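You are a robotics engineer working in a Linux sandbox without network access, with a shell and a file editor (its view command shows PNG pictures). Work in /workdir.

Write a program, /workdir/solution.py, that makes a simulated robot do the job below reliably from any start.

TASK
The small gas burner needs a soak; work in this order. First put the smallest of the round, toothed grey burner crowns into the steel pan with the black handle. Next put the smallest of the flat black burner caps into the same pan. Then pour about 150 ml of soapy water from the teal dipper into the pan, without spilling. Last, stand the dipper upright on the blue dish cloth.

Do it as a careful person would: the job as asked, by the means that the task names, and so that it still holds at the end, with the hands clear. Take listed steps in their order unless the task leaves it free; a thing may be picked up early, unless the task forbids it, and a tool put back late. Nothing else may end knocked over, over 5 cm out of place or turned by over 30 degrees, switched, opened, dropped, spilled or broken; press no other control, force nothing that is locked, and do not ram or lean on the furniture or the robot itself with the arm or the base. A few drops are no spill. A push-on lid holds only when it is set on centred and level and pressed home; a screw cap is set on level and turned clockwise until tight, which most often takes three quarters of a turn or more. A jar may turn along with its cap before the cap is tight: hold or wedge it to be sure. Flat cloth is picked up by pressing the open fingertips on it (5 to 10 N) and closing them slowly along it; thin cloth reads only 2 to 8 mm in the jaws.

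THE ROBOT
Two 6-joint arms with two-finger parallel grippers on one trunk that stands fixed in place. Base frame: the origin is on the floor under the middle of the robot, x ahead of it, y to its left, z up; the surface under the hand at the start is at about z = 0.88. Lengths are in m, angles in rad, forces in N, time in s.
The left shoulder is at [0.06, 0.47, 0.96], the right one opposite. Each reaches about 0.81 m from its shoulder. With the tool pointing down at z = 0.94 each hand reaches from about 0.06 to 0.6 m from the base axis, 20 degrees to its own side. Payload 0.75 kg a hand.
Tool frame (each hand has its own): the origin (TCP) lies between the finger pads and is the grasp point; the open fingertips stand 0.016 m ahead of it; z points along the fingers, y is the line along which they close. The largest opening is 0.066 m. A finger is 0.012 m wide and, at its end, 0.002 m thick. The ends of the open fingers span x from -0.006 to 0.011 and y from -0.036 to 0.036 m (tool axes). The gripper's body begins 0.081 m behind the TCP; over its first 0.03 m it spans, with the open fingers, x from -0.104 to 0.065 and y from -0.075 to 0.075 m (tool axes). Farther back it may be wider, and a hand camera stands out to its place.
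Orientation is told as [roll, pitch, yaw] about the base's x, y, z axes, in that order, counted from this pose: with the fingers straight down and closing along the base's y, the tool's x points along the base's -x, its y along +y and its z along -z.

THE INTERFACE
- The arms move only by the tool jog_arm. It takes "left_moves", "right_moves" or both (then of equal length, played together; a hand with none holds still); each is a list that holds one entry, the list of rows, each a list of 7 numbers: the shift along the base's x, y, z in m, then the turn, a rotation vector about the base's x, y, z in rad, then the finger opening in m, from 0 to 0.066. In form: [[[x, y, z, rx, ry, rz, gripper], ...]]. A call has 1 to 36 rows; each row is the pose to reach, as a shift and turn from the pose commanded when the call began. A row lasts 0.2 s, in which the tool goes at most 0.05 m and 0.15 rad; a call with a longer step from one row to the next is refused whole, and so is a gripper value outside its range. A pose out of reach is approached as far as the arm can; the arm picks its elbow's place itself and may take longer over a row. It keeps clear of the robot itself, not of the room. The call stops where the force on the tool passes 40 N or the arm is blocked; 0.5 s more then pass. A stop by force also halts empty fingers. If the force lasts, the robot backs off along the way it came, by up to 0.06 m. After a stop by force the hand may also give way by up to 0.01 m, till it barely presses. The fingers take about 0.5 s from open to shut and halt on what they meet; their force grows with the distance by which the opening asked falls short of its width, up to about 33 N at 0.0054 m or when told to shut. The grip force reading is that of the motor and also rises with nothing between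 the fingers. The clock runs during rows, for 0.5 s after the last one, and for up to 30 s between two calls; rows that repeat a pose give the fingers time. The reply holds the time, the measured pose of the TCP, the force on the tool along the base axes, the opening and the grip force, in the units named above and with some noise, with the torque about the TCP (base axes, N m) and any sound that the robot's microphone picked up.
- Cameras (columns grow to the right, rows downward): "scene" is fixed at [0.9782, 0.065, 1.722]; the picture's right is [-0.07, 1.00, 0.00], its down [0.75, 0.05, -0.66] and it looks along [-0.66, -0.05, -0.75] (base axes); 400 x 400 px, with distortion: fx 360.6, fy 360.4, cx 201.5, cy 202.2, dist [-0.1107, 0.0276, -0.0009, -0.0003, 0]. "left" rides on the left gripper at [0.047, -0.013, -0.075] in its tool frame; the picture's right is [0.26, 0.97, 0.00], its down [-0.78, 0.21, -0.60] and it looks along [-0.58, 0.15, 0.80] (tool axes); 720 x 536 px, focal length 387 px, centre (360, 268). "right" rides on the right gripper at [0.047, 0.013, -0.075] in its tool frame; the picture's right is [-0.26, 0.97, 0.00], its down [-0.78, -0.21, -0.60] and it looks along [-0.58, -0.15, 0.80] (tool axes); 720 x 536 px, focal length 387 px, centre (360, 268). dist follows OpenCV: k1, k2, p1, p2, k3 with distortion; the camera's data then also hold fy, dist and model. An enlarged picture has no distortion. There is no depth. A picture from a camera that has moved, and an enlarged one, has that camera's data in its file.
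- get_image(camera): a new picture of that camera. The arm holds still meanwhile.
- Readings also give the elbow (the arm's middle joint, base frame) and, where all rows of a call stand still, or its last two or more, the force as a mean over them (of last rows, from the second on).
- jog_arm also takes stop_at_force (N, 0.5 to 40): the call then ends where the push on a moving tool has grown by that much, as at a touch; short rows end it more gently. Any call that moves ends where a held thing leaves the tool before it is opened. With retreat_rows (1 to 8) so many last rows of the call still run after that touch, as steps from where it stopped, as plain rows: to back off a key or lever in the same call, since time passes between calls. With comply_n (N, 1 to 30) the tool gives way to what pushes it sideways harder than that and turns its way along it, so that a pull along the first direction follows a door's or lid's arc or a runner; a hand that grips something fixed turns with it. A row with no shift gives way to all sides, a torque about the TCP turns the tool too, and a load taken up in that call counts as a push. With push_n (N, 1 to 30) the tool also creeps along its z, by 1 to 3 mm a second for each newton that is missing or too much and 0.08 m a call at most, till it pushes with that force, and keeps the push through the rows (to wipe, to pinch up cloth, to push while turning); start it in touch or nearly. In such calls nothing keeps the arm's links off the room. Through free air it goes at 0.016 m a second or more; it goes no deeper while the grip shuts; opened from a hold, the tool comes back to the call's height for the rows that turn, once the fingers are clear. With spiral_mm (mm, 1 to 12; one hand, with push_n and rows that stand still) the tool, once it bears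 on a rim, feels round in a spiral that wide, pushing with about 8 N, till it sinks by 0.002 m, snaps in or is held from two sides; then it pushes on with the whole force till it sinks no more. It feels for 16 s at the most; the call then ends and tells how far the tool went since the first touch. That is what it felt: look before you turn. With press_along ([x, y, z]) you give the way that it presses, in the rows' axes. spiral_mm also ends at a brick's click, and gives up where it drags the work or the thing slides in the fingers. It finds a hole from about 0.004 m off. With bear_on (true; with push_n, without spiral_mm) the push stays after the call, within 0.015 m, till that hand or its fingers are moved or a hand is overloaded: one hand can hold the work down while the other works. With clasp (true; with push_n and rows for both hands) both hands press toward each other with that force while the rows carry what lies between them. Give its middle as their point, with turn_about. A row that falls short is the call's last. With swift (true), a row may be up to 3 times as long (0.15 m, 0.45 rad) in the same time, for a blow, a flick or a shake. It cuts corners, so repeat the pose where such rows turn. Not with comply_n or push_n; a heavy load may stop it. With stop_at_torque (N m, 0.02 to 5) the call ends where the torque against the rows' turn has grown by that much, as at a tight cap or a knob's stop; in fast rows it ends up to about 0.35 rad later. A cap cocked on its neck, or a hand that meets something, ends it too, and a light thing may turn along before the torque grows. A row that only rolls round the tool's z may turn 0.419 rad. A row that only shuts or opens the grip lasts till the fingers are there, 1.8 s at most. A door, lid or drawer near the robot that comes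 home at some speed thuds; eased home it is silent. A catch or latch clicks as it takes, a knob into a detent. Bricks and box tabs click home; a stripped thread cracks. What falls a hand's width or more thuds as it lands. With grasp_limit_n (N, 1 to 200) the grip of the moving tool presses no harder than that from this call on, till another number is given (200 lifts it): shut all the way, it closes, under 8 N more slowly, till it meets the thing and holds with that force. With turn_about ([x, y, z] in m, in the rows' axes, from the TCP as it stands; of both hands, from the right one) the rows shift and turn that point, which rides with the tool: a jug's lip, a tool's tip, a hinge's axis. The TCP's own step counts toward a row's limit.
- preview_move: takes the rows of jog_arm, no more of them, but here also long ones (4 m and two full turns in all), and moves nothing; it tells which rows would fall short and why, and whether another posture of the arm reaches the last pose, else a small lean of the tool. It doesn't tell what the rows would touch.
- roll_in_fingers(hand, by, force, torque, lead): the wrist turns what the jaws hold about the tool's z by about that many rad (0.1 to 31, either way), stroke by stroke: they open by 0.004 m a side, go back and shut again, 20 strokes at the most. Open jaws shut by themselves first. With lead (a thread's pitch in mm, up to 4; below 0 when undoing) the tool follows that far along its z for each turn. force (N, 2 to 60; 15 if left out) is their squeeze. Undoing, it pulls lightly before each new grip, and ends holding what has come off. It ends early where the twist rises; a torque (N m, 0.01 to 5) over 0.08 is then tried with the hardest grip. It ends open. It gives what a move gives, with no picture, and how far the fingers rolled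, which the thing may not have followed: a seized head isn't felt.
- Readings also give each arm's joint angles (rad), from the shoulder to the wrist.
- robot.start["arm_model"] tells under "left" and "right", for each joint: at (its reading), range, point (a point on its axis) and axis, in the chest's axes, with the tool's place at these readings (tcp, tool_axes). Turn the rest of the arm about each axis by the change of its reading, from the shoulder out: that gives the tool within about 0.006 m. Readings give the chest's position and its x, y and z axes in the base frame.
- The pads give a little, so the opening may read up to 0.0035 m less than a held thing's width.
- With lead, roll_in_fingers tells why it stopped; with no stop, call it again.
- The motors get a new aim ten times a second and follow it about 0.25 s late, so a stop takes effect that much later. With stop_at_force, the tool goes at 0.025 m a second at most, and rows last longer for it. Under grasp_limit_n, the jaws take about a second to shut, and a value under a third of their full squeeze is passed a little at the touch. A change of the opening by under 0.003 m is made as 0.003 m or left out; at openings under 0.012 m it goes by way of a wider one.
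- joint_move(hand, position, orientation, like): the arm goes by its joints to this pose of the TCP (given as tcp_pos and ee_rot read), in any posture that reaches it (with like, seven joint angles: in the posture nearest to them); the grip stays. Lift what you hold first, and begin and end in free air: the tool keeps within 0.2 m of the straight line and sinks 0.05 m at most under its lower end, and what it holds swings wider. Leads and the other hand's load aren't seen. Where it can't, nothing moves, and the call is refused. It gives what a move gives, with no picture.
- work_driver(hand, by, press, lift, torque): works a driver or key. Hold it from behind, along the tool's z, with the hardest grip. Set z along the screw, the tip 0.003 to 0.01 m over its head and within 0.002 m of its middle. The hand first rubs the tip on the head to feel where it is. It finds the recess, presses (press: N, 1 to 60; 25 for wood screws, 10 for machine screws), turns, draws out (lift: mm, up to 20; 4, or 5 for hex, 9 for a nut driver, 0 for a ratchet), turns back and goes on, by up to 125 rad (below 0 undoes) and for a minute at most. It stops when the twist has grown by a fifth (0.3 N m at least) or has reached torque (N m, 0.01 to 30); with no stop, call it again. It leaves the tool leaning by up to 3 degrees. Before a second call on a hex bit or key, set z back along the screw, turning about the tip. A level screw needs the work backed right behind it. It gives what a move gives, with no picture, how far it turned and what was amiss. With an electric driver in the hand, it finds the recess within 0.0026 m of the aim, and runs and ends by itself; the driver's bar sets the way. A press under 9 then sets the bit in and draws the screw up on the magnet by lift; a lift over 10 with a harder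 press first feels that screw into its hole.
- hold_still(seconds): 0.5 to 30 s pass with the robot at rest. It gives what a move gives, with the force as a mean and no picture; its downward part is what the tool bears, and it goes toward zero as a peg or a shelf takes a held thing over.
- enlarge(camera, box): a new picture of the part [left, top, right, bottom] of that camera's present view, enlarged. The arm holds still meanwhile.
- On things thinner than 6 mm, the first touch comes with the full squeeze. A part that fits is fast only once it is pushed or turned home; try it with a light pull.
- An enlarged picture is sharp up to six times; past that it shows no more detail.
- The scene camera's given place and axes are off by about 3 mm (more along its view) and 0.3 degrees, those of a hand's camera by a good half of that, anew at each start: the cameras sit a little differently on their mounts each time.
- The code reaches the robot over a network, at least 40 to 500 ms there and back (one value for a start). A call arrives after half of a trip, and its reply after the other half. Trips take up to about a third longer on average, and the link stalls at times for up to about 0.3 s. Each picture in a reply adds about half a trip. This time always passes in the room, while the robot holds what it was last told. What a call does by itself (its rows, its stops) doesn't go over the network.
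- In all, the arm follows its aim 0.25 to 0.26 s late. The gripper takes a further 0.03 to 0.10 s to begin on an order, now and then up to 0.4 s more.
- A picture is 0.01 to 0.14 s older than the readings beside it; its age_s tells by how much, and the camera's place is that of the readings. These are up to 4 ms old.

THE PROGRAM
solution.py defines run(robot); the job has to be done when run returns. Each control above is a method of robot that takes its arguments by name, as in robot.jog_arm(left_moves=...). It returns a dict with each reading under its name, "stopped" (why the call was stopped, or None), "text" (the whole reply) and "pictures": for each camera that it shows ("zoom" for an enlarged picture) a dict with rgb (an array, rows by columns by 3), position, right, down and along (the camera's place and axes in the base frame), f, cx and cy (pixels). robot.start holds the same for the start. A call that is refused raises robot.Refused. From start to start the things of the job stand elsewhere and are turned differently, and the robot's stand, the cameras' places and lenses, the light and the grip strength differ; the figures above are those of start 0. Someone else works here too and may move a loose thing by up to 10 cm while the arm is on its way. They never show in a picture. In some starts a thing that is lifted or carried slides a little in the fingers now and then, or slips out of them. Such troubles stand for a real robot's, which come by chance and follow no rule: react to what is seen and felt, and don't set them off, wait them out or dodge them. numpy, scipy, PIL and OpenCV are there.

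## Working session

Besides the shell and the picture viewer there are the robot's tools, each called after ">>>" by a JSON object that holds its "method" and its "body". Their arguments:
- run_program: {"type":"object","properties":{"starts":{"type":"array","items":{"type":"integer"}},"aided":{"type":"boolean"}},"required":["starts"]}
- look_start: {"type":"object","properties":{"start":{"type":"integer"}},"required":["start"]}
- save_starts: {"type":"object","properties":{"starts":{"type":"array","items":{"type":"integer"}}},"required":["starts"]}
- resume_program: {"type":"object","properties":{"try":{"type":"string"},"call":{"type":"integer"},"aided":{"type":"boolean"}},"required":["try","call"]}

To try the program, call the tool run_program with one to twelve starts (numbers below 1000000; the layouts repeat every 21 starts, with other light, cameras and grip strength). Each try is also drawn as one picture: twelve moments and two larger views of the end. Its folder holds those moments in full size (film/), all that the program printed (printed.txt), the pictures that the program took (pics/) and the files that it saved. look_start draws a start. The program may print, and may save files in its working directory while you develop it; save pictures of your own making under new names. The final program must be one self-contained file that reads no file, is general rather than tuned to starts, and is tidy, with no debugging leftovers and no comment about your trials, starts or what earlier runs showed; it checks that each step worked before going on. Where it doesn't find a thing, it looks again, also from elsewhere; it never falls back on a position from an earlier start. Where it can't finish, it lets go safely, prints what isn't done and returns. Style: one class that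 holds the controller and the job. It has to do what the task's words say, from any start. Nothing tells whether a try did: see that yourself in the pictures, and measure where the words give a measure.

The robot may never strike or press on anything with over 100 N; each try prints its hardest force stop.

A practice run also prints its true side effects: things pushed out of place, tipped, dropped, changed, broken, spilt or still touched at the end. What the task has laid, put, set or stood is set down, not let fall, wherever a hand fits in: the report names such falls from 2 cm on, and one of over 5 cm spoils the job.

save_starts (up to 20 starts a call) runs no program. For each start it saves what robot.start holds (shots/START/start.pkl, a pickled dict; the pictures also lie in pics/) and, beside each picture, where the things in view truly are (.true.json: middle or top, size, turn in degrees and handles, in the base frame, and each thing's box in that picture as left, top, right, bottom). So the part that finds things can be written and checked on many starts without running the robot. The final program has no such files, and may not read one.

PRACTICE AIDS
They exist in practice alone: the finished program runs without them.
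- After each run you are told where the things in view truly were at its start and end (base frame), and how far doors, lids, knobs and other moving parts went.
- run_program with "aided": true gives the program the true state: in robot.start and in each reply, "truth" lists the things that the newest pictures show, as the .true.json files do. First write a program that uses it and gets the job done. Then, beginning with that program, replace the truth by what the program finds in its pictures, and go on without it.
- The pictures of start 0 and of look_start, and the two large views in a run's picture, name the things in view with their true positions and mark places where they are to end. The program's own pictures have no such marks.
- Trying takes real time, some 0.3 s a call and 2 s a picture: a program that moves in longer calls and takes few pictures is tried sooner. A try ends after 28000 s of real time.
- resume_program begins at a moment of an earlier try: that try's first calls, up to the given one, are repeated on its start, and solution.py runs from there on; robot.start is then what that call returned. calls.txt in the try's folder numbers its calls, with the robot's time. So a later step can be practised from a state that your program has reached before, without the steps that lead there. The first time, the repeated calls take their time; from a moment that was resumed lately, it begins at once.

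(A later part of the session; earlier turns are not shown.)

>>> {"method": "run_program", "body": {"starts": [21,22,23,24,25,26,27,28,29,30,31,32], "aided": true}}

```text
start 21: the program ran to its end; ended at 1 s after 4 calls; force stops 0; side effects: none; picture: runs/010_start21/film.png
truly, at the start (base frame, m): small burner crown middle [0.314, -0.317, 0.89], turned 63.0 degrees; milk pan middle [0.342, -0.009, 0.929], turned -171.0 degrees; small burner cap middle [0.344, -0.175, 0.882], turned -70.0 degrees; water dipper middle [0.38, 0.265, 0.925], turned 96.0 degrees; dish cloth middle [0.628, 0.113, 0.881], its own corners [[0.521, 0.209, 0.881], [0.529, 0.013, 0.881], [0.728, 0.02, 0.881], [0.72, 0.217, 0.881]], 100% lying open
truly, at the end (base frame, m): small burner crown middle [0.314, -0.317, 0.89], turned 63.0 degrees; milk pan middle [0.342, -0.009, 0.929], turned -171.0 degrees; small burner cap middle [0.344, -0.175, 0.882], turned -70.0 degrees; water dipper middle [0.38, 0.265, 0.925], turned 96.0 degrees; dish cloth middle [0.628, 0.113, 0.881], its own corners [[0.521, 0.209, 0.881], [0.529, 0.013, 0.881], [0.728, 0.02, 0.881], [0.72, 0.217, 0.881]], 100% lying open

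start 22: the program ran to its end; ended at 2 s after 4 calls; force stops 0; side effects: none; picture: runs/010_start22/film.png
truly, at the start (base frame, m): small burner crown middle [0.343, -0.26, 0.89], turned -119.0 degrees; milk pan middle [0.515, -0.064, 0.929], turned 0.0 degrees; small burner cap middle [0.465, -0.196, 0.882], turned 151.0 degrees; water dipper middle [0.33, 0.219, 0.925], turned -104.0 degrees; dish cloth middle [0.628, 0.113, 0.881], its own corners [[0.521, 0.209, 0.881], [0.529, 0.013, 0.881], [0.728, 0.02, 0.881], [0.72, 0.217, 0.881]], 100% lying open
truly, at the end (base frame, m): small burner crown middle [0.343, -0.26, 0.89], turned -119.0 degrees; milk pan middle [0.515, -0.064, 0.929], turned 0.0 degrees; small burner cap middle [0.465, -0.196, 0.882], turned 151.0 degrees; water dipper middle [0.33, 0.219, 0.925], turned -104.0 degrees; dish cloth middle [0.628, 0.113, 0.881], its own corners [[0.521, 0.209, 0.881], [0.529, 0.013, 0.881], [0.728, 0.02, 0.881], [0.72, 0.217, 0.881]], 100% lying open

start 23: the program ran to its end; ended at 0 s after 4 calls; force stops 0; side effects: none; picture: runs/010_start23/film.png
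truly, at the start (base frame, m): small burner crown middle [0.28, -0.223, 0.89], turned -93.0 degrees; milk pan middle [0.515, -0.064, 0.929], turned 0.0 degrees; small burner cap middle [0.443, -0.236, 0.882], turned 179.0 degrees; water dipper middle [0.322, 0.261, 0.925], turned 97.0 degrees; dish cloth middle [0.628, 0.113, 0.881], its own corners [[0.521, 0.209, 0.881], [0.529, 0.013, 0.881], [0.728, 0.02, 0.881], [0.72, 0.217, 0.881]], 100% lying open
truly, at the end (base frame, m): small burner crown middle [0.28, -0.223, 0.89], turned -93.0 degrees; milk pan middle [0.515, -0.064, 0.929], turned 0.0 degrees; small burner cap middle [0.443, -0.236, 0.882], turned 179.0 degrees; water dipper middle [0.322, 0.261, 0.925], turned 97.0 degrees; dish cloth middle [0.628, 0.113, 0.881], its own corners [[0.521, 0.209, 0.881], [0.529, 0.013, 0.881], [0.728, 0.02, 0.881], [0.72, 0.217, 0.881]], 100% lying open

start 24: the program ran to its end; ended at 2 s after 4 calls; force stops 0; side effects: none; picture: runs/010_start24/film.png
truly, at the start (base frame, m): small burner crown middle [0.26, -0.129, 0.89], turned -133.0 degrees; milk pan middle [0.515, -0.063, 0.929], turned 0.0 degrees; small burner cap middle [0.392, -0.267, 0.882], turned -164.0 degrees; water dipper middle [0.322, 0.182, 0.925], turned -98.0 degrees; dish cloth middle [0.628, 0.113, 0.881], its own corners [[0.521, 0.21, 0.881], [0.529, 0.013, 0.881], [0.728, 0.02, 0.881], [0.72, 0.217, 0.881]], 100% lying open
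truly, at the end (base frame, m): small burner crown middle [0.26, -0.129, 0.89], turned -133.0 degrees; milk pan middle [0.515, -0.063, 0.929], turned 0.0 degrees; small burner cap middle [0.392, -0.267, 0.882], turned -164.0 degrees; water dipper middle [0.322, 0.182, 0.925], turned -98.0 degrees; dish cloth middle [0.628, 0.113, 0.881], its own corners [[0.521, 0.21, 0.881], [0.529, 0.013, 0.881], [0.728, 0.02, 0.881], [0.72, 0.217, 0.881]], 100% lying open

start 25: the program ran to its end; ended at 1 s after 4 calls; force stops 0; side effects: none; picture: runs/010_start25/film.png
truly, at the start (base frame, m): small burner crown middle [0.473, -0.207, 0.89], turned -62.0 degrees; milk pan middle [0.353, -0.044, 0.929], turned -170.0 degrees; small burner cap middle [0.4, -0.295, 0.882], turned 19.0 degrees; water dipper middle [0.362, 0.16, 0.925], turned -177.0 degrees; dish cloth middle [0.628, 0.113, 0.881], its own corners [[0.521, 0.21, 0.881], [0.529, 0.013, 0.881], [0.728, 0.02, 0.881], [0.72, 0.217, 0.881]], 100% lying open; washing up bowl middle [0.685, 0.505, 0.955], turned 0.0 degrees
truly, at the end (base frame, m): small burner crown middle [0.473, -0.207, 0.89], turned -62.0 degrees; milk pan middle [0.353, -0.044, 0.929], turned -170.0 degrees; small burner cap middle [0.4, -0.295, 0.882], turned 19.0 degrees; water dipper middle [0.362, 0.16, 0.925], turned -177.0 degrees; dish cloth middle [0.628, 0.113, 0.881], its own corners [[0.521, 0.21, 0.881], [0.529, 0.013, 0.881], [0.728, 0.02, 0.881], [0.72, 0.217, 0.881]], 100% lying open; washing up bowl middle [0.685, 0.505, 0.955], turned 0.0 degrees

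start 26: the program ran to its end; ended at 2 s after 4 calls; force stops 0; side effects: none; picture: runs/010_start26/film.png
truly, at the start (base frame, m): small burner crown middle [0.282, -0.1, 0.89], turned 178.0 degrees; milk pan middle [0.515, -0.064, 0.929], turned 0.0 degrees; small burner cap middle [0.402, -0.304, 0.882], turned -47.0 degrees; water dipper middle [0.316, 0.274, 0.925], turned 77.0 degrees; dish cloth middle [0.628, 0.113, 0.881], its own corners [[0.521, 0.209, 0.881], [0.529, 0.013, 0.881], [0.728, 0.02, 0.881], [0.72, 0.217, 0.881]], 100% lying open
truly, at the end (base frame, m): small burner crown middle [0.282, -0.1, 0.89], turned 178.0 degrees; milk pan middle [0.515, -0.064, 0.929], turned 0.0 degrees; small burner cap middle [0.402, -0.304, 0.882], turned -47.0 degrees; water dipper middle [0.316, 0.274, 0.925], turned 77.0 degrees; dish cloth middle [0.628, 0.113, 0.881], its own corners [[0.521, 0.209, 0.881], [0.529, 0.013, 0.881], [0.728, 0.02, 0.881], [0.72, 0.217, 0.881]], 100% lying open

start 27: the program ran to its end; ended at 1 s after 4 calls; force stops 0; side effects: none; picture: runs/010_start27/film.png
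truly, at the start (base frame, m): small burner crown middle [0.343, -0.082, 0.89], turned -143.0 degrees; milk pan middle [0.515, 0.037, 0.929], turned 0.0 degrees; small burner cap middle [0.479, -0.231, 0.882], turned 126.0 degrees; water dipper middle [0.347, 0.298, 0.925], turned -11.0 degrees; dish cloth middle [0.628, 0.213, 0.881], its own corners [[0.521, 0.31, 0.881], [0.529, 0.113, 0.881], [0.728, 0.12, 0.881], [0.72, 0.317, 0.881]], 100% lying open; wok burner ring middle [0.615, -0.428, 0.883], turned -90.0 degrees
truly, at the end (base frame, m): small burner crown middle [0.343, -0.082, 0.89], turned -143.0 degrees; milk pan middle [0.515, 0.037, 0.929], turned 0.0 degrees; small burner cap middle [0.479, -0.231, 0.882], turned 126.0 degrees; water dipper middle [0.347, 0.298, 0.925], turned -11.0 degrees; dish cloth middle [0.628, 0.213, 0.881], its own corners [[0.521, 0.31, 0.881], [0.529, 0.113, 0.881], [0.728, 0.12, 0.881], [0.72, 0.317, 0.881]], 100% lying open; wok burner ring middle [0.615, -0.428, 0.883], turned -90.0 degrees

start 28: the program ran to its end; ended at 1 s after 4 calls; force stops 0; side effects: none; picture: runs/010_start28/film.png
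truly, at the start (base frame, m): small burner crown middle [0.27, -0.095, 0.89], turned -129.0 degrees; milk pan middle [0.515, -0.014, 0.929], turned 0.0 degrees; small burner cap middle [0.417, -0.239, 0.882], turned -70.0 degrees; water dipper middle [0.361, 0.408, 0.925], turned 92.0 degrees; dish cloth middle [0.628, 0.163, 0.881], its own corners [[0.521, 0.259, 0.881], [0.529, 0.063, 0.881], [0.728, 0.07, 0.881], [0.72, 0.267, 0.881]], 100% lying open
truly, at the end (base frame, m): small burner crown middle [0.27, -0.095, 0.89], turned -129.0 degrees; milk pan middle [0.515, -0.014, 0.929], turned 0.0 degrees; small burner cap middle [0.417, -0.239, 0.882], turned -70.0 degrees; water dipper middle [0.361, 0.408, 0.925], turned 92.0 degrees; dish cloth middle [0.628, 0.163, 0.881], its own corners [[0.521, 0.259, 0.881], [0.529, 0.063, 0.881], [0.728, 0.07, 0.881], [0.72, 0.267, 0.881]], 100% lying open

start 29: the program ran to its end; ended at 2 s after 4 calls; force stops 0; side effects: none; picture: runs/010_start29/film.png
truly, at the start (base frame, m): small burner crown middle [0.444, -0.205, 0.89], turned -164.0 degrees; milk pan middle [0.515, -0.063, 0.929], turned 0.0 degrees; small burner cap middle [0.489, -0.292, 0.882], turned 93.0 degrees; water dipper middle [0.383, 0.244, 0.925], turned 110.0 degrees; dish cloth middle [0.628, 0.113, 0.881], its own corners [[0.521, 0.21, 0.881], [0.529, 0.013, 0.881], [0.728, 0.02, 0.881], [0.72, 0.217, 0.881]], 100% lying open; washing up bowl middle [0.685, 0.505, 0.955], turned 0.0 degrees
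truly, at the end (base frame, m): small burner crown middle [0.444, -0.205, 0.89], turned -164.0 degrees; milk pan middle [0.515, -0.063, 0.929], turned 0.0 degrees; small burner cap middle [0.489, -0.292, 0.882], turned 93.0 degrees; water dipper middle [0.383, 0.244, 0.925], turned 110.0 degrees; dish cloth middle [0.628, 0.113, 0.881], its own corners [[0.521, 0.21, 0.881], [0.529, 0.013, 0.881], [0.728, 0.02, 0.881], [0.72, 0.217, 0.881]], 100% lying open; washing up bowl middle [0.685, 0.505, 0.955], turned 0.0 degrees

start 30: the program ran to its end; ended at 1 s after 4 calls; force stops 0; side effects: none; picture: runs/010_start30/film.png
truly, at the start (base frame, m): small burner crown middle [0.306, -0.136, 0.89], turned 51.0 degrees; milk pan middle [0.515, -0.064, 0.929], turned 0.0 degrees; small burner cap middle [0.442, -0.204, 0.882], turned 135.0 degrees; water dipper middle [0.352, 0.172, 0.925], turned 173.0 degrees; dish cloth middle [0.628, 0.113, 0.881], its own corners [[0.521, 0.209, 0.881], [0.529, 0.013, 0.881], [0.728, 0.02, 0.881], [0.72, 0.217, 0.881]], 100% lying open
truly, at the end (base frame, m): small burner crown middle [0.306, -0.136, 0.89], turned 51.0 degrees; milk pan middle [0.515, -0.064, 0.929], turned 0.0 degrees; small burner cap middle [0.442, -0.204, 0.882], turned 135.0 degrees; water dipper middle [0.352, 0.172, 0.925], turned 173.0 degrees; dish cloth middle [0.628, 0.113, 0.881], its own corners [[0.521, 0.209, 0.881], [0.529, 0.013, 0.881], [0.728, 0.02, 0.881], [0.72, 0.217, 0.881]], 100% lying open

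start 31: the program ran to its end; ended at 0 s after 4 calls; force stops 0; side effects: none; picture: runs/010_start31/film.png
truly, at the start (base frame, m): small burner crown middle [0.321, -0.123, 0.89], turned -122.0 degrees; milk pan middle [0.515, -0.064, 0.929], turned 0.0 degrees; small burner cap middle [0.334, -0.273, 0.882], turned -5.0 degrees; water dipper middle [0.333, 0.126, 0.925], turned 180.0 degrees; dish cloth middle [0.628, 0.113, 0.881], its own corners [[0.521, 0.209, 0.881], [0.529, 0.013, 0.881], [0.728, 0.02, 0.881], [0.72, 0.217, 0.881]], 100% lying open
truly, at the end (base frame, m): small burner crown middle [0.321, -0.123, 0.89], turned -122.0 degrees; milk pan middle [0.515, -0.064, 0.929], turned 0.0 degrees; small burner cap middle [0.334, -0.273, 0.882], turned -5.0 degrees; water dipper middle [0.333, 0.126, 0.925], turned 180.0 degrees; dish cloth middle [0.628, 0.113, 0.881], its own corners [[0.521, 0.209, 0.881], [0.529, 0.013, 0.881], [0.728, 0.02, 0.881], [0.72, 0.217, 0.881]], 100% lying open

start 32: the program ran to its end; ended at 1 s after 4 calls; force stops 0; side effects: none; picture: runs/010_start32/film.png
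truly, at the start (base frame, m): small burner crown middle [0.36, -0.315, 0.89], turned -149.0 degrees; milk pan middle [0.515, -0.063, 0.929], turned 0.0 degrees; small burner cap middle [0.48, -0.354, 0.882], turned 19.0 degrees; water dipper middle [0.34, 0.224, 0.925], turned -123.0 degrees; dish cloth middle [0.628, 0.113, 0.881], its own corners [[0.521, 0.21, 0.881], [0.529, 0.013, 0.881], [0.728, 0.02, 0.881], [0.72, 0.217, 0.881]], 100% lying open
truly, at the end (base frame, m): small burner crown middle [0.36, -0.315, 0.89], turned -149.0 degrees; milk pan middle [0.515, -0.063, 0.929], turned 0.0 degrees; small burner cap middle [0.48, -0.354, 0.882], turned 19.0 degrees; water dipper middle [0.34, 0.224, 0.925], turned -123.0 degrees; dish cloth middle [0.628, 0.113, 0.881], its own corners [[0.521, 0.21, 0.881], [0.529, 0.013, 0.881], [0.728, 0.02, 0.881], [0.72, 0.217, 0.881]], 100% lying open
```

```bash
cd /workdir; ls; ls dev runs; cat dev/base.py; cat dev/kin.py; cat dev/mont.py
```

```text
dev
pics
runs
shots
solution.py
start0
dev:
base.py
kin.py
mont.py
t1.py
t2.py
t3.py
t4.py
t5.py

runs:
003_start0
004_start0
005_start4
006_start8
007_start0
007_start8
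008_start0
008_start1
008_start6
009_start0
010_start21
010_start22
010_start23
010_start24
010_start25
010_start26
010_start27
010_start28
010_start29
010_start30
010_start31
010_start32
import numpy as np, pickle, cv2, os
from scipy.spatial.transform import Rotation as Rot
np.set_printoptions(precision=4,suppress=True,linewidth=170)
R0=np.diag([-1.,1.,-1.])
def rpy(r,p,y): return Rot.from_euler('xyz',[r,p,y]).as_matrix()@R0
def rv(w): return Rot.from_rotvec(w).as_matrix()
def lg(R): return Rot.from_matrix(R).as_rotvec()
def proj(c,P):
    d=np.array(P)-c['position']; z=d@c['along']
    return c['cx']+c['f']*(d@c['right'])/z, c['cy']+c['f']*(d@c['down'])/z
class B:
    def __init__(s,robot):
        s.r=robot; s.last=robot.start; s.log=[('start',{},robot.start)]; s.grip={h:min(.066,robot.start[h+'_finger_gap']+.001) for h in ['left','right']}
        s.T={t['name']:t for t in robot.start.get('truth',[])}
        s.scene=robot.start['pictures'].get('scene')
    def call(s,name,**k):
        out=getattr(s.r,name)(**k)
        s.log.append((name,k,out))
        if 'left_tcp_pos' in out: s.last=out
        for t in out.get('truth',[]): s.T[t['name']]=t
        if 'text' in out:
            x=[l for l in out['text'].split('\n') if not l.startswith(('left_','right_','time','chest','taken')) and 'joints allow' not in l and 'times;' not in l]
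            if x or out['stopped']: print('   >>',len(s.log)-1,out['stopped'],x)
        return out
    def pose(s,h):
        return np.array(s.last[h+'_tcp_pos']), rpy(*s.last[h+'_ee_rot'])
    def go(s,h,p,R,grip=None,step=.04,turn=.12,**k):
        p0,Ra=s.pose(h)
        if grip is not None: s.grip[h]=grip
        d=np.array(p)-p0; w=lg(R@Ra.T)
        return s.rel(h,d,w,step,turn,**k)
    def rel(s,h,d,w,step=.04,turn=.12,**k):
        d=np.array(d,float);w=np.array(w,float)
        n=int(min(36,max(1,np.ceil(np.linalg.norm(d)/step),np.ceil(np.linalg.norm(w)/turn))))
        rows=[[*map(float,d*(i+1)/n),*map(float,w*(i+1)/n),s.grip[h]] for i in range(n)]
        return s.call('jog_arm',**{h+'_moves':[rows]},**k)
    def fine(s,h,p,R,n=3,**k):
        for i in range(n):
            s.go(h,p,R,**k); p0,Ra=s.pose(h)
            if np.linalg.norm(p-p0)<.0015 and np.linalg.norm(lg(R@Ra.T))<.01: break
    def jaws(s,h,g,**k):
        s.grip[h]=g
        return s.call('jog_arm',**{h+'_moves':[[[0,0,0,0,0,0,g]]*3]},**k)
    def zoom(s,P,w=40,cam='scene'):
        u,v=proj(s.scene,P)
        return s.call('enlarge',camera=cam,box=[int(u-w),int(v-w),int(u+w),int(v+w)])
    def show(s,h,tag=''):
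        o=s.last; print(tag,len(s.log)-1,o['time_s'],o[h+'_tcp_pos'],o[h+'_ee_rot'],'F',o[h+'_force'],o[h+'_torque'],'gap',o[h+'_finger_gap'],o[h+'_grip_force'],'q',o[h+'_joint angles'])
    def save(s): pickle.dump(s.log,open('log.pkl','wb'))
    def path(s,h,fn,n,**k):
        p0,Ra=fn(0.); rows=[]
        for i in range(n):
            u=(i+1)/n; u=u*u*(3-2*u)
            p,R=fn(u); rows.append([*map(float,p-p0),*map(float,lg(R@Ra.T)),s.grip[h]])
        return s.call('jog_arm',**{h+'_moves':[rows]},**k)
import numpy as np
from scipy.spatial.transform import Rotation as Rot
from scipy.optimize import least_squares
R0=np.diag([-1.,1.,-1.])
def rpy(r,p,y): return Rot.from_euler('xyz',[r,p,y]).as_matrix()@R0
def rv(w): return Rot.from_rotvec(w).as_matrix()
class Arm:
    def __init__(s,start,h):
        m=start['arm_model'][h]; s.idx=[0,1,3,4,5,6]
        c=np.array(start['chest position'])
        s.at=np.array(m['at'])[s.idx]; s.rng=np.array(m['range'])[s.idx]
        s.pt=np.array(m['point'])[s.idx]+c; s.ax=np.array(m['axis'])[s.idx]; s.ax/=np.linalg.norm(s.ax,axis=1)[:,None]
        s.tcp=np.array(m['tcp'])+c; s.R=Rot.from_matrix(np.array(m['tool_axes']).T).as_matrix()
    def fk(s,q,jac=False):
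        R=np.eye(3);t=np.zeros(3);A=[];P=[]
        for a,p,d in zip(s.ax,s.pt,q-s.at):
            A.append(R@a);P.append(R@p+t)
            r=rv(a*d); t=t+R@(p-r@p); R=R@r
        p=R@s.tcp+t
        if jac:
            A=np.array(A);P=np.array(P)
            return p,R@s.R,np.vstack([np.cross(A,p-P).T,A.T]),P
        return p,R@s.R
    def ik(s,p,R,q):
        q=np.array(q,float)
        for i in range(60):
            pp,RR,J,_=s.fk(q,True)
            e=np.r_[p-pp,.2*Rot.from_matrix(R@RR.T).as_rotvec()]
            if np.linalg.norm(e)<1e-5: break
            J=J*np.array([1,1,1,.2,.2,.2])[:,None]
            d=np.linalg.solve(J.T@J+1e-5*np.eye(6),J.T@e)
            q=q+d*min(1,.4/np.abs(d).max())
        return q,np.linalg.norm(e)
    def margin(s,q): return np.minimum(q-s.rng[:,0],s.rng[:,1]-q)
import sys
from PIL import Image, ImageDraw
def mont(files,out,cols=3,w=None):
    ims=[Image.open(f).convert('RGB') for f in files]
    w=w or max(i.width for i in ims)
    ims=[i.resize((w,int(i.height*w/i.width))) for i in ims]
    h=max(i.height for i in ims)
    rows=(len(ims)+cols-1)//cols
    W=Image.new('RGB',(w*cols,h*rows))
    for k,(i,f) in enumerate(zip(ims,files)):
        ImageDraw.Draw(i).text((3,3),'/'.join(f.split('/')[-3:]).replace('/pics',''),fill=(255,0,0))
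        W.paste(i,((k%cols)*w,(k//cols)*h))
    W.save(out)
if __name__=='__main__':
    mont(sys.argv[4:],sys.argv[1],int(sys.argv[2]),int(sys.argv[3]))
```

```bash
cd /workdir; cat dev/t5.py; cat dev/t3.py; cat solution.py | tail -60; cat shots/0/pics/000_scene.true.json | head -c 5000
```

```text
import pickle,json,sys,cv2
sys.path.insert(0,'dev')
from kin import *
np.set_printoptions(precision=1,suppress=True,linewidth=180)
a=np.linspace(0,2*np.pi,72,endpoint=False); ring=np.c_[np.cos(a),np.sin(a),0*a]
SH={'small burner cap':[(.027,0),(.027,.003),(.025,.005)],'small burner crown':[(.0235,.008),(.0235,.014),(.021,.02)]}
SH={k:np.vstack([ring*r+[0,0,z] for r,z in v]) for k,v in SH.items()}
def cam(c): return c['position'],np.c_[c['right'],c['down'],c['along']]
def proj(c,P,pos=None,M=None):
    if pos is None: pos,M=cam(c)
    d=(P-pos)@M
    return d[...,:2]/d[...,2:]*c['f']+[c['cx'],c['cy']]
N=ring[::3,:2]
def blobs(c):
    g=cv2.cvtColor(c['rgb'],cv2.COLOR_RGB2GRAY)
    bg=np.percentile(g[:200],60)
    m=(g<bg*.55).astype(np.uint8); m=cv2.morphologyEx(m,cv2.MORPH_CLOSE,np.ones((5,5)))
    out=[]
    for k in cv2.findContours(m,cv2.RETR_EXTERNAL,cv2.CHAIN_APPROX_NONE)[0]:
        k=k[:,0]
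        if len(k)<50 or k.min()<2 or k[:,0].max()>717 or k[:,1].max()>533: continue
        e=cv2.fitEllipse(k)
        if cv2.contourArea(k)>.93*np.pi*e[1][0]*e[1][1]/4 and cv2.contourArea(cv2.convexHull(k))<1.08*cv2.contourArea(k): out.append(k+.5)
    return out
def load(r):
    L=pickle.load(open(f'runs/{r}/log.pkl','rb')); obs=[]
    for i,(n,k,o) in enumerate(L):
        if n=='jog_arm' or n=='start': last=o
        if n=='get_image':
            c=o['pictures']['right']; T={t['name']:t for t in o['truth']}; B=blobs(c)
            for nm in SH:
                if nm not in T: continue
                C=np.array(T[nm]['centre'])*[1,1,0]+[0,0,.88]
                if (C-c['position'])@c['along']<.03: continue
                u=proj(c,SH[nm]+C); hp=(u@N.T).max(0); w=hp[:12]+hp[12:]
                for k in B:
                    h=(k@N.T).max(0)+.5
                    if np.linalg.norm(k.mean(0)-u.mean(0))<60 and abs(np.log((h[:12]+h[12:]).mean()/w.mean()))<.2:
                        obs.append(dict(i=i,c=c,nm=nm,C=C,h=h,o=last))
    return L,obs
if __name__=='__main__':
  for r in ['008_start0','008_start1','008_start6']:
    L,obs=load(r); A=Arm(L[0][2],'right')
    print(r,len(obs))
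    def model(x,ob,mode):
        o=ob['o']; c=ob['c']; pos,M=cam(c); p=np.array(o['right_tcp_pos']); R=rpy(*o['right_ee_rot'])
        q=np.array(o['right_joint angles'])[A.idx]
        lp=R.T@(pos-p)+x[0:3]*.002; lM=rv(x[3:6]*.003)@R.T@M
        if 'J' in mode:
            p0,Ra=A.fk(q); dq=x[6:12]*.03
            if 'F' in mode:
                _,_,J,P=A.fk(q,True); 
                dq=dq+np.r_[0,x[18]*.05*(np.linalg.norm((P[4]-P[1])[:2])-.35),x[19]*.05*(np.linalg.norm((P[4]-P[2])[:2])-.25),x[20]*.05*J[2,3],x[21]*.05*J[2,4],x[22]*.05*(R[2,1])]
            p1,Rb=A.fk(q+dq); p=p+p1-p0; R=Rb@Ra.T@R
        if 'T' in mode: R=R@rv(x[12:15]*.05); p=p+x[15:18]*.01
        return p,R,p+R@lp,R@lM
    for mode in ['','T','J','JF','JT','JFT']:
        def res(x):
            r=[]
            for ob in obs:
                p,R,pos,M=model(x,ob,mode); u=proj(ob['c'],SH[ob['nm']]+ob['C'],pos,M)
                r.append(((u@N.T).max(0)-ob['h'])/ob['c']['f']*np.linalg.norm(ob['C']-pos)*1000)
            return np.r_[np.concatenate(r),x*2]
        f=least_squares(res,np.zeros(23),loss='soft_l1')
        print('  ',mode,'rms mm',np.sqrt(np.mean(f.fun[:-23]**2)).round(2),'cam',f.x[:3]*2,f.x[3:6]*.17,'dq',f.x[6:12]*1.72,'T',f.x[12:15]*2.86,f.x[15:18]*10,f.x[18:])
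    for ob in obs[::4]:
        p,R,_,_=model(f.x,ob,mode); o=ob['o']
        print('       ',o['right_tcp_pos'],(p-o['right_tcp_pos'])*1000,np.degrees(Rot.from_matrix(R@rpy(*o['right_ee_rot']).T).as_rotvec()))
import pickle,json,sys
sys.path.insert(0,'dev')
from kin import *
np.set_printoptions(precision=2,suppress=True,linewidth=160)
st=pickle.load(open('shots/0/start.pkl','rb'))
A=Arm(st,'left')
for al,G in [(0,np.array([.105,0,.022])),(.5,np.array([.11-.03*np.sin(.5),0,.082-.03*np.cos(.5)]))]:
  RT=rv([0,0,np.pi])@rpy(0,-al,0)
  for pan in [(.44,-.06),(.42,-.085),(.44,.04)]:
    print(al,pan)
    for az in range(-60,181,20):
        es=np.array([np.cos(np.radians(az)),np.sin(np.radians(az)),0])
        out=[];q=A.at.copy(); q[5]=np.radians(az+90-180+50)
        for th in [0,15,25,40]:
            RD=rv([0,0,np.radians(az+90)])@rv([np.radians(th),0,0])
            L=np.r_[pan,1.03 if th<20 else 1.02]-es*.025
            p=L+RD@(G-[0,-.087,.085])
            q,e=A.ik(p,RD@RT,q)
            out.append('%5.2f'%A.margin(q).min() if e<1e-3 else '  -  ')
        print('  ',az,*out,q)
  print('cloth')
  for cy in [.063,.113,.213]:
    out=[]
    for hd in range(80,241,20):
        RD=rv([0,0,np.radians(hd)]); q=A.at.copy(); q[5]=np.radians(hd-180+30)
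        r=[]
        for z in [.883,.93]:
            q,e=A.ik(np.array([.628,cy,z])+RD@G,RD@RT,q); r.append('%5.2f'%A.margin(q).min() if e<1e-3 else '  -  ')
        out.append(f'{hd}:'+'/'.join(r))
    print(cy,*out)
def proj(c,P):
    d=np.array(P)-c['position']; z=d@c['along']
    return c['cx']+c['f']*(d@c['right'])/z, c['cy']+c['f']*(d@c['down'])/z
class B:
    def __init__(s,robot):
        s.r=robot; s.last=robot.start; s.log=[('start',{},robot.start)]; s.grip={h:min(.066,robot.start[h+'_finger_gap']+.001) for h in ['left','right']}
        s.T={t['name']:t for t in robot.start.get('truth',[])}
        s.scene=robot.start['pictures'].get('scene')
    def call(s,name,**k):
        out=getattr(s.r,name)(**k)
        s.log.append((name,k,out))
        if 'left_tcp_pos' in out: s.last=out
        for t in out.get('truth',[]): s.T[t['name']]=t
        if 'text' in out:
            x=[l for l in out['text'].split('\n') if not l.startswith(('left_','right_','time','chest','taken')) and 'joints allow' not in l and 'times;' not in l]
            if x or out['stopped']: print('   >>',len(s.log)-1,out['stopped'],x)
        return out
    def pose(s,h):
        return np.array(s.last[h+'_tcp_pos']), rpy(*s.last[h+'_ee_rot'])
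    def go(s,h,p,R,grip=None,step=.04,turn=.12,**k):
        p0,Ra=s.pose(h)
        if grip is not None: s.grip[h]=grip
        d=np.array(p)-p0; w=lg(R@Ra.T)
        return s.rel(h,d,w,step,turn,**k)
    def rel(s,h,d,w,step=.04,turn=.12,**k):
        d=np.array(d,float);w=np.array(w,float)
        n=int(min(36,max(1,np.ceil(np.linalg.norm(d)/step),np.ceil(np.linalg.norm(w)/turn))))
        rows=[[*map(float,d*(i+1)/n),*map(float,w*(i+1)/n),s.grip[h]] for i in range(n)]
        return s.call('jog_arm',**{h+'_moves':[rows]},**k)
    def fine(s,h,p,R,n=3,**k):
        for i in range(n):
            s.go(h,p,R,**k); p0,Ra=s.pose(h)
            if np.linalg.norm(p-p0)<.0015 and np.linalg.norm(lg(R@Ra.T))<.01: break
    def jaws(s,h,g,**k):
        s.grip[h]=g
        return s.call('jog_arm',**{h+'_moves':[[[0,0,0,0,0,0,g]]*3]},**k)
    def zoom(s,P,w=40,cam='scene'):
        u,v=proj(s.scene,P)
        return s.call('enlarge',camera=cam,box=[int(u-w),int(v-w),int(u+w),int(v+w)])
    def show(s,h,tag=''):
        o=s.last; print(tag,len(s.log)-1,o['time_s'],o[h+'_tcp_pos'],o[h+'_ee_rot'],'F',o[h+'_force'],o[h+'_torque'],'gap',o[h+'_finger_gap'],o[h+'_grip_force'],'q',o[h+'_joint angles'])
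    def save(s): pickle.dump(s.log,open('log.pkl','wb'))
    def path(s,h,fn,n,**k):
        p0,Ra=fn(0.); rows=[]
        for i in range(n):
            u=(i+1)/n; u=u*u*(3-2*u)
            p,R=fn(u); rows.append([*map(float,p-p0),*map(float,lg(R@Ra.T)),s.grip[h]])
        return s.call('jog_arm',**{h+'_moves':[rows]},**k)
def run(robot):
    b=B(robot); c=b.scene
    def zoom(P,half):
        d=(np.array(P)-c['position']); z=d@c['along']; x=d@c['right']/z; y=d@c['down']/z; r2=x*x+y*y; k=1+c['dist'][0]*r2+c['dist'][1]*r2*r2
        u=c['cx']+c['f']*x*k; v=c['cy']+c['fy']*y*k; w=max(33,half*c['f']/z)
        try: b.call('enlarge',camera='scene',box=[int(u-w),int(v-w),int(u+w),int(v+w)])
        except robot.Refused as e: print('refused',e)
    for n,d,z in [('milk pan',.16,.925),('water dipper',.135,.94)]:
        t=b.T[n]; y=np.radians(t['yaw']); P=np.array(t['handles'][0])-d*np.array([np.cos(y),np.sin(y),0]); P[2]=z
        zoom(P,.1)
    for n in ['small burner cap','small burner crown']: zoom(b.T[n]['centre'],.05)
    b.save()
{"time_s": 0.0, "things": [{"name": "small burner crown", "centre": [0.314, -0.317, 0.89], "size": [0.047, 0.047, 0.02], "yaw": 63.0, "tilt": 0, "foot_top_z": [0.88, 0.9], "box": [79, 206, 96, 219]}, {"name": "milk pan", "centre": [0.342, -0.009, 0.929], "size": [0.288, 0.145, 0.098], "yaw": -171.0, "tilt": 0, "foot_top_z": [0.88, 0.978], "handles": [[0.259, -0.025, 0.956]], "box": [162, 171, 217, 270]}, {"name": "small burner cap", "centre": [0.344, -0.175, 0.882], "size": [0.054, 0.054, 0.005], "yaw": -70.0, "tilt": 0, "foot_top_z": [0.88, 0.885], "box": [123, 218, 141, 233]}, {"name": "water dipper", "centre": [0.38, 0.265, 0.925], "size": [0.282, 0.162, 0.091], "yaw": 96.0, "tilt": 0, "foot_top_z": [0.88, 0.971], "handles": [[0.367, 0.333,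 0.962]], "box": [235, 205, 341, 261]}, {"name": "dish cloth", "centre": [0.628, 0.113, 0.881], "corners": [[0.728, 0.02, 0.881], [0.72, 0.217, 0.881], [0.521, 0.21, 0.881], [0.529, 0.013, 0.881]], "top_z": 0.883, "own_corners": [[0.521, 0.21, 0.881], [0.529, 0.013, 0.881], [0.728, 0.02, 0.881], [0.72, 0.217, 0.881]], "lies_open": 1.0, "box": [184, 286, 274, 369]}]}
```

```bash
cd /workdir; ls runs/010_start21/pics | head -20; python3 dev/mont.py /tmp/m.png 4 400 $(for s in 21 22 23 24; do ls runs/010_start$s/pics/*zoom*.png; done)
```

```text
000_left.json
000_left.png
000_right.json
000_right.png
000_scene.json
000_scene.png
001_zoom.json
001_zoom.png
002_zoom.json
002_zoom.png
003_zoom.json
003_zoom.png
004_zoom.json
004_zoom.png
```

View /tmp/m.png

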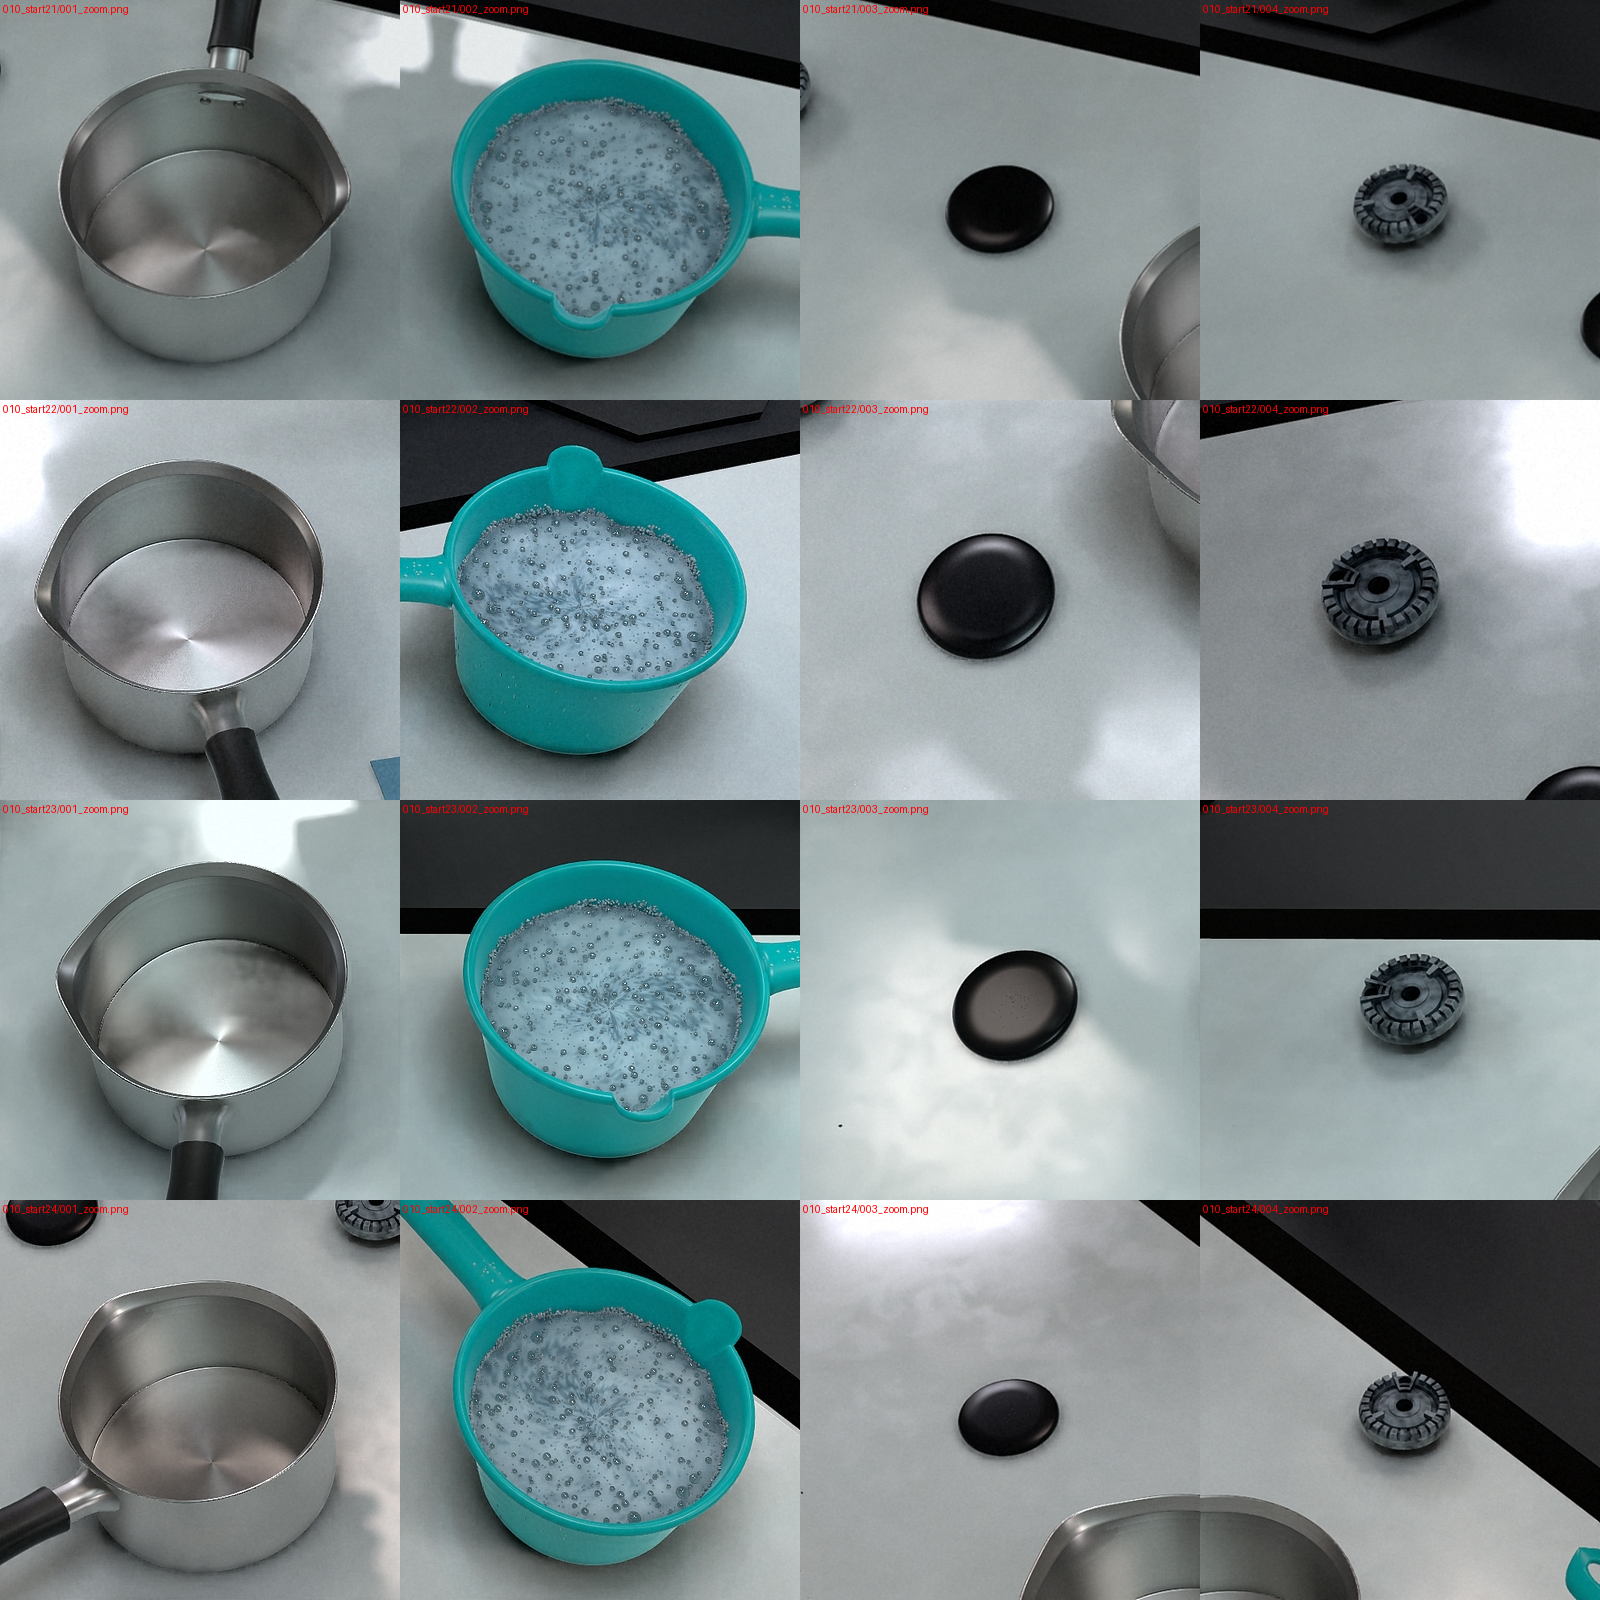

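```bash
cd /workdir; python3 dev/mont.py /tmp/m.png 8 230 $(for s in 25 26 27 28 29 30 31 32; do ls runs/010_start$s/pics/*zoom*.png; done); python3 dev/mont.py /tmp/m2.png 4 400 $(for s in 0 3 5 8 11 13 15 17 18 19 20 9; do ls shots/$s/pics/000_scene.png; done)
```

```text
(no output)
```

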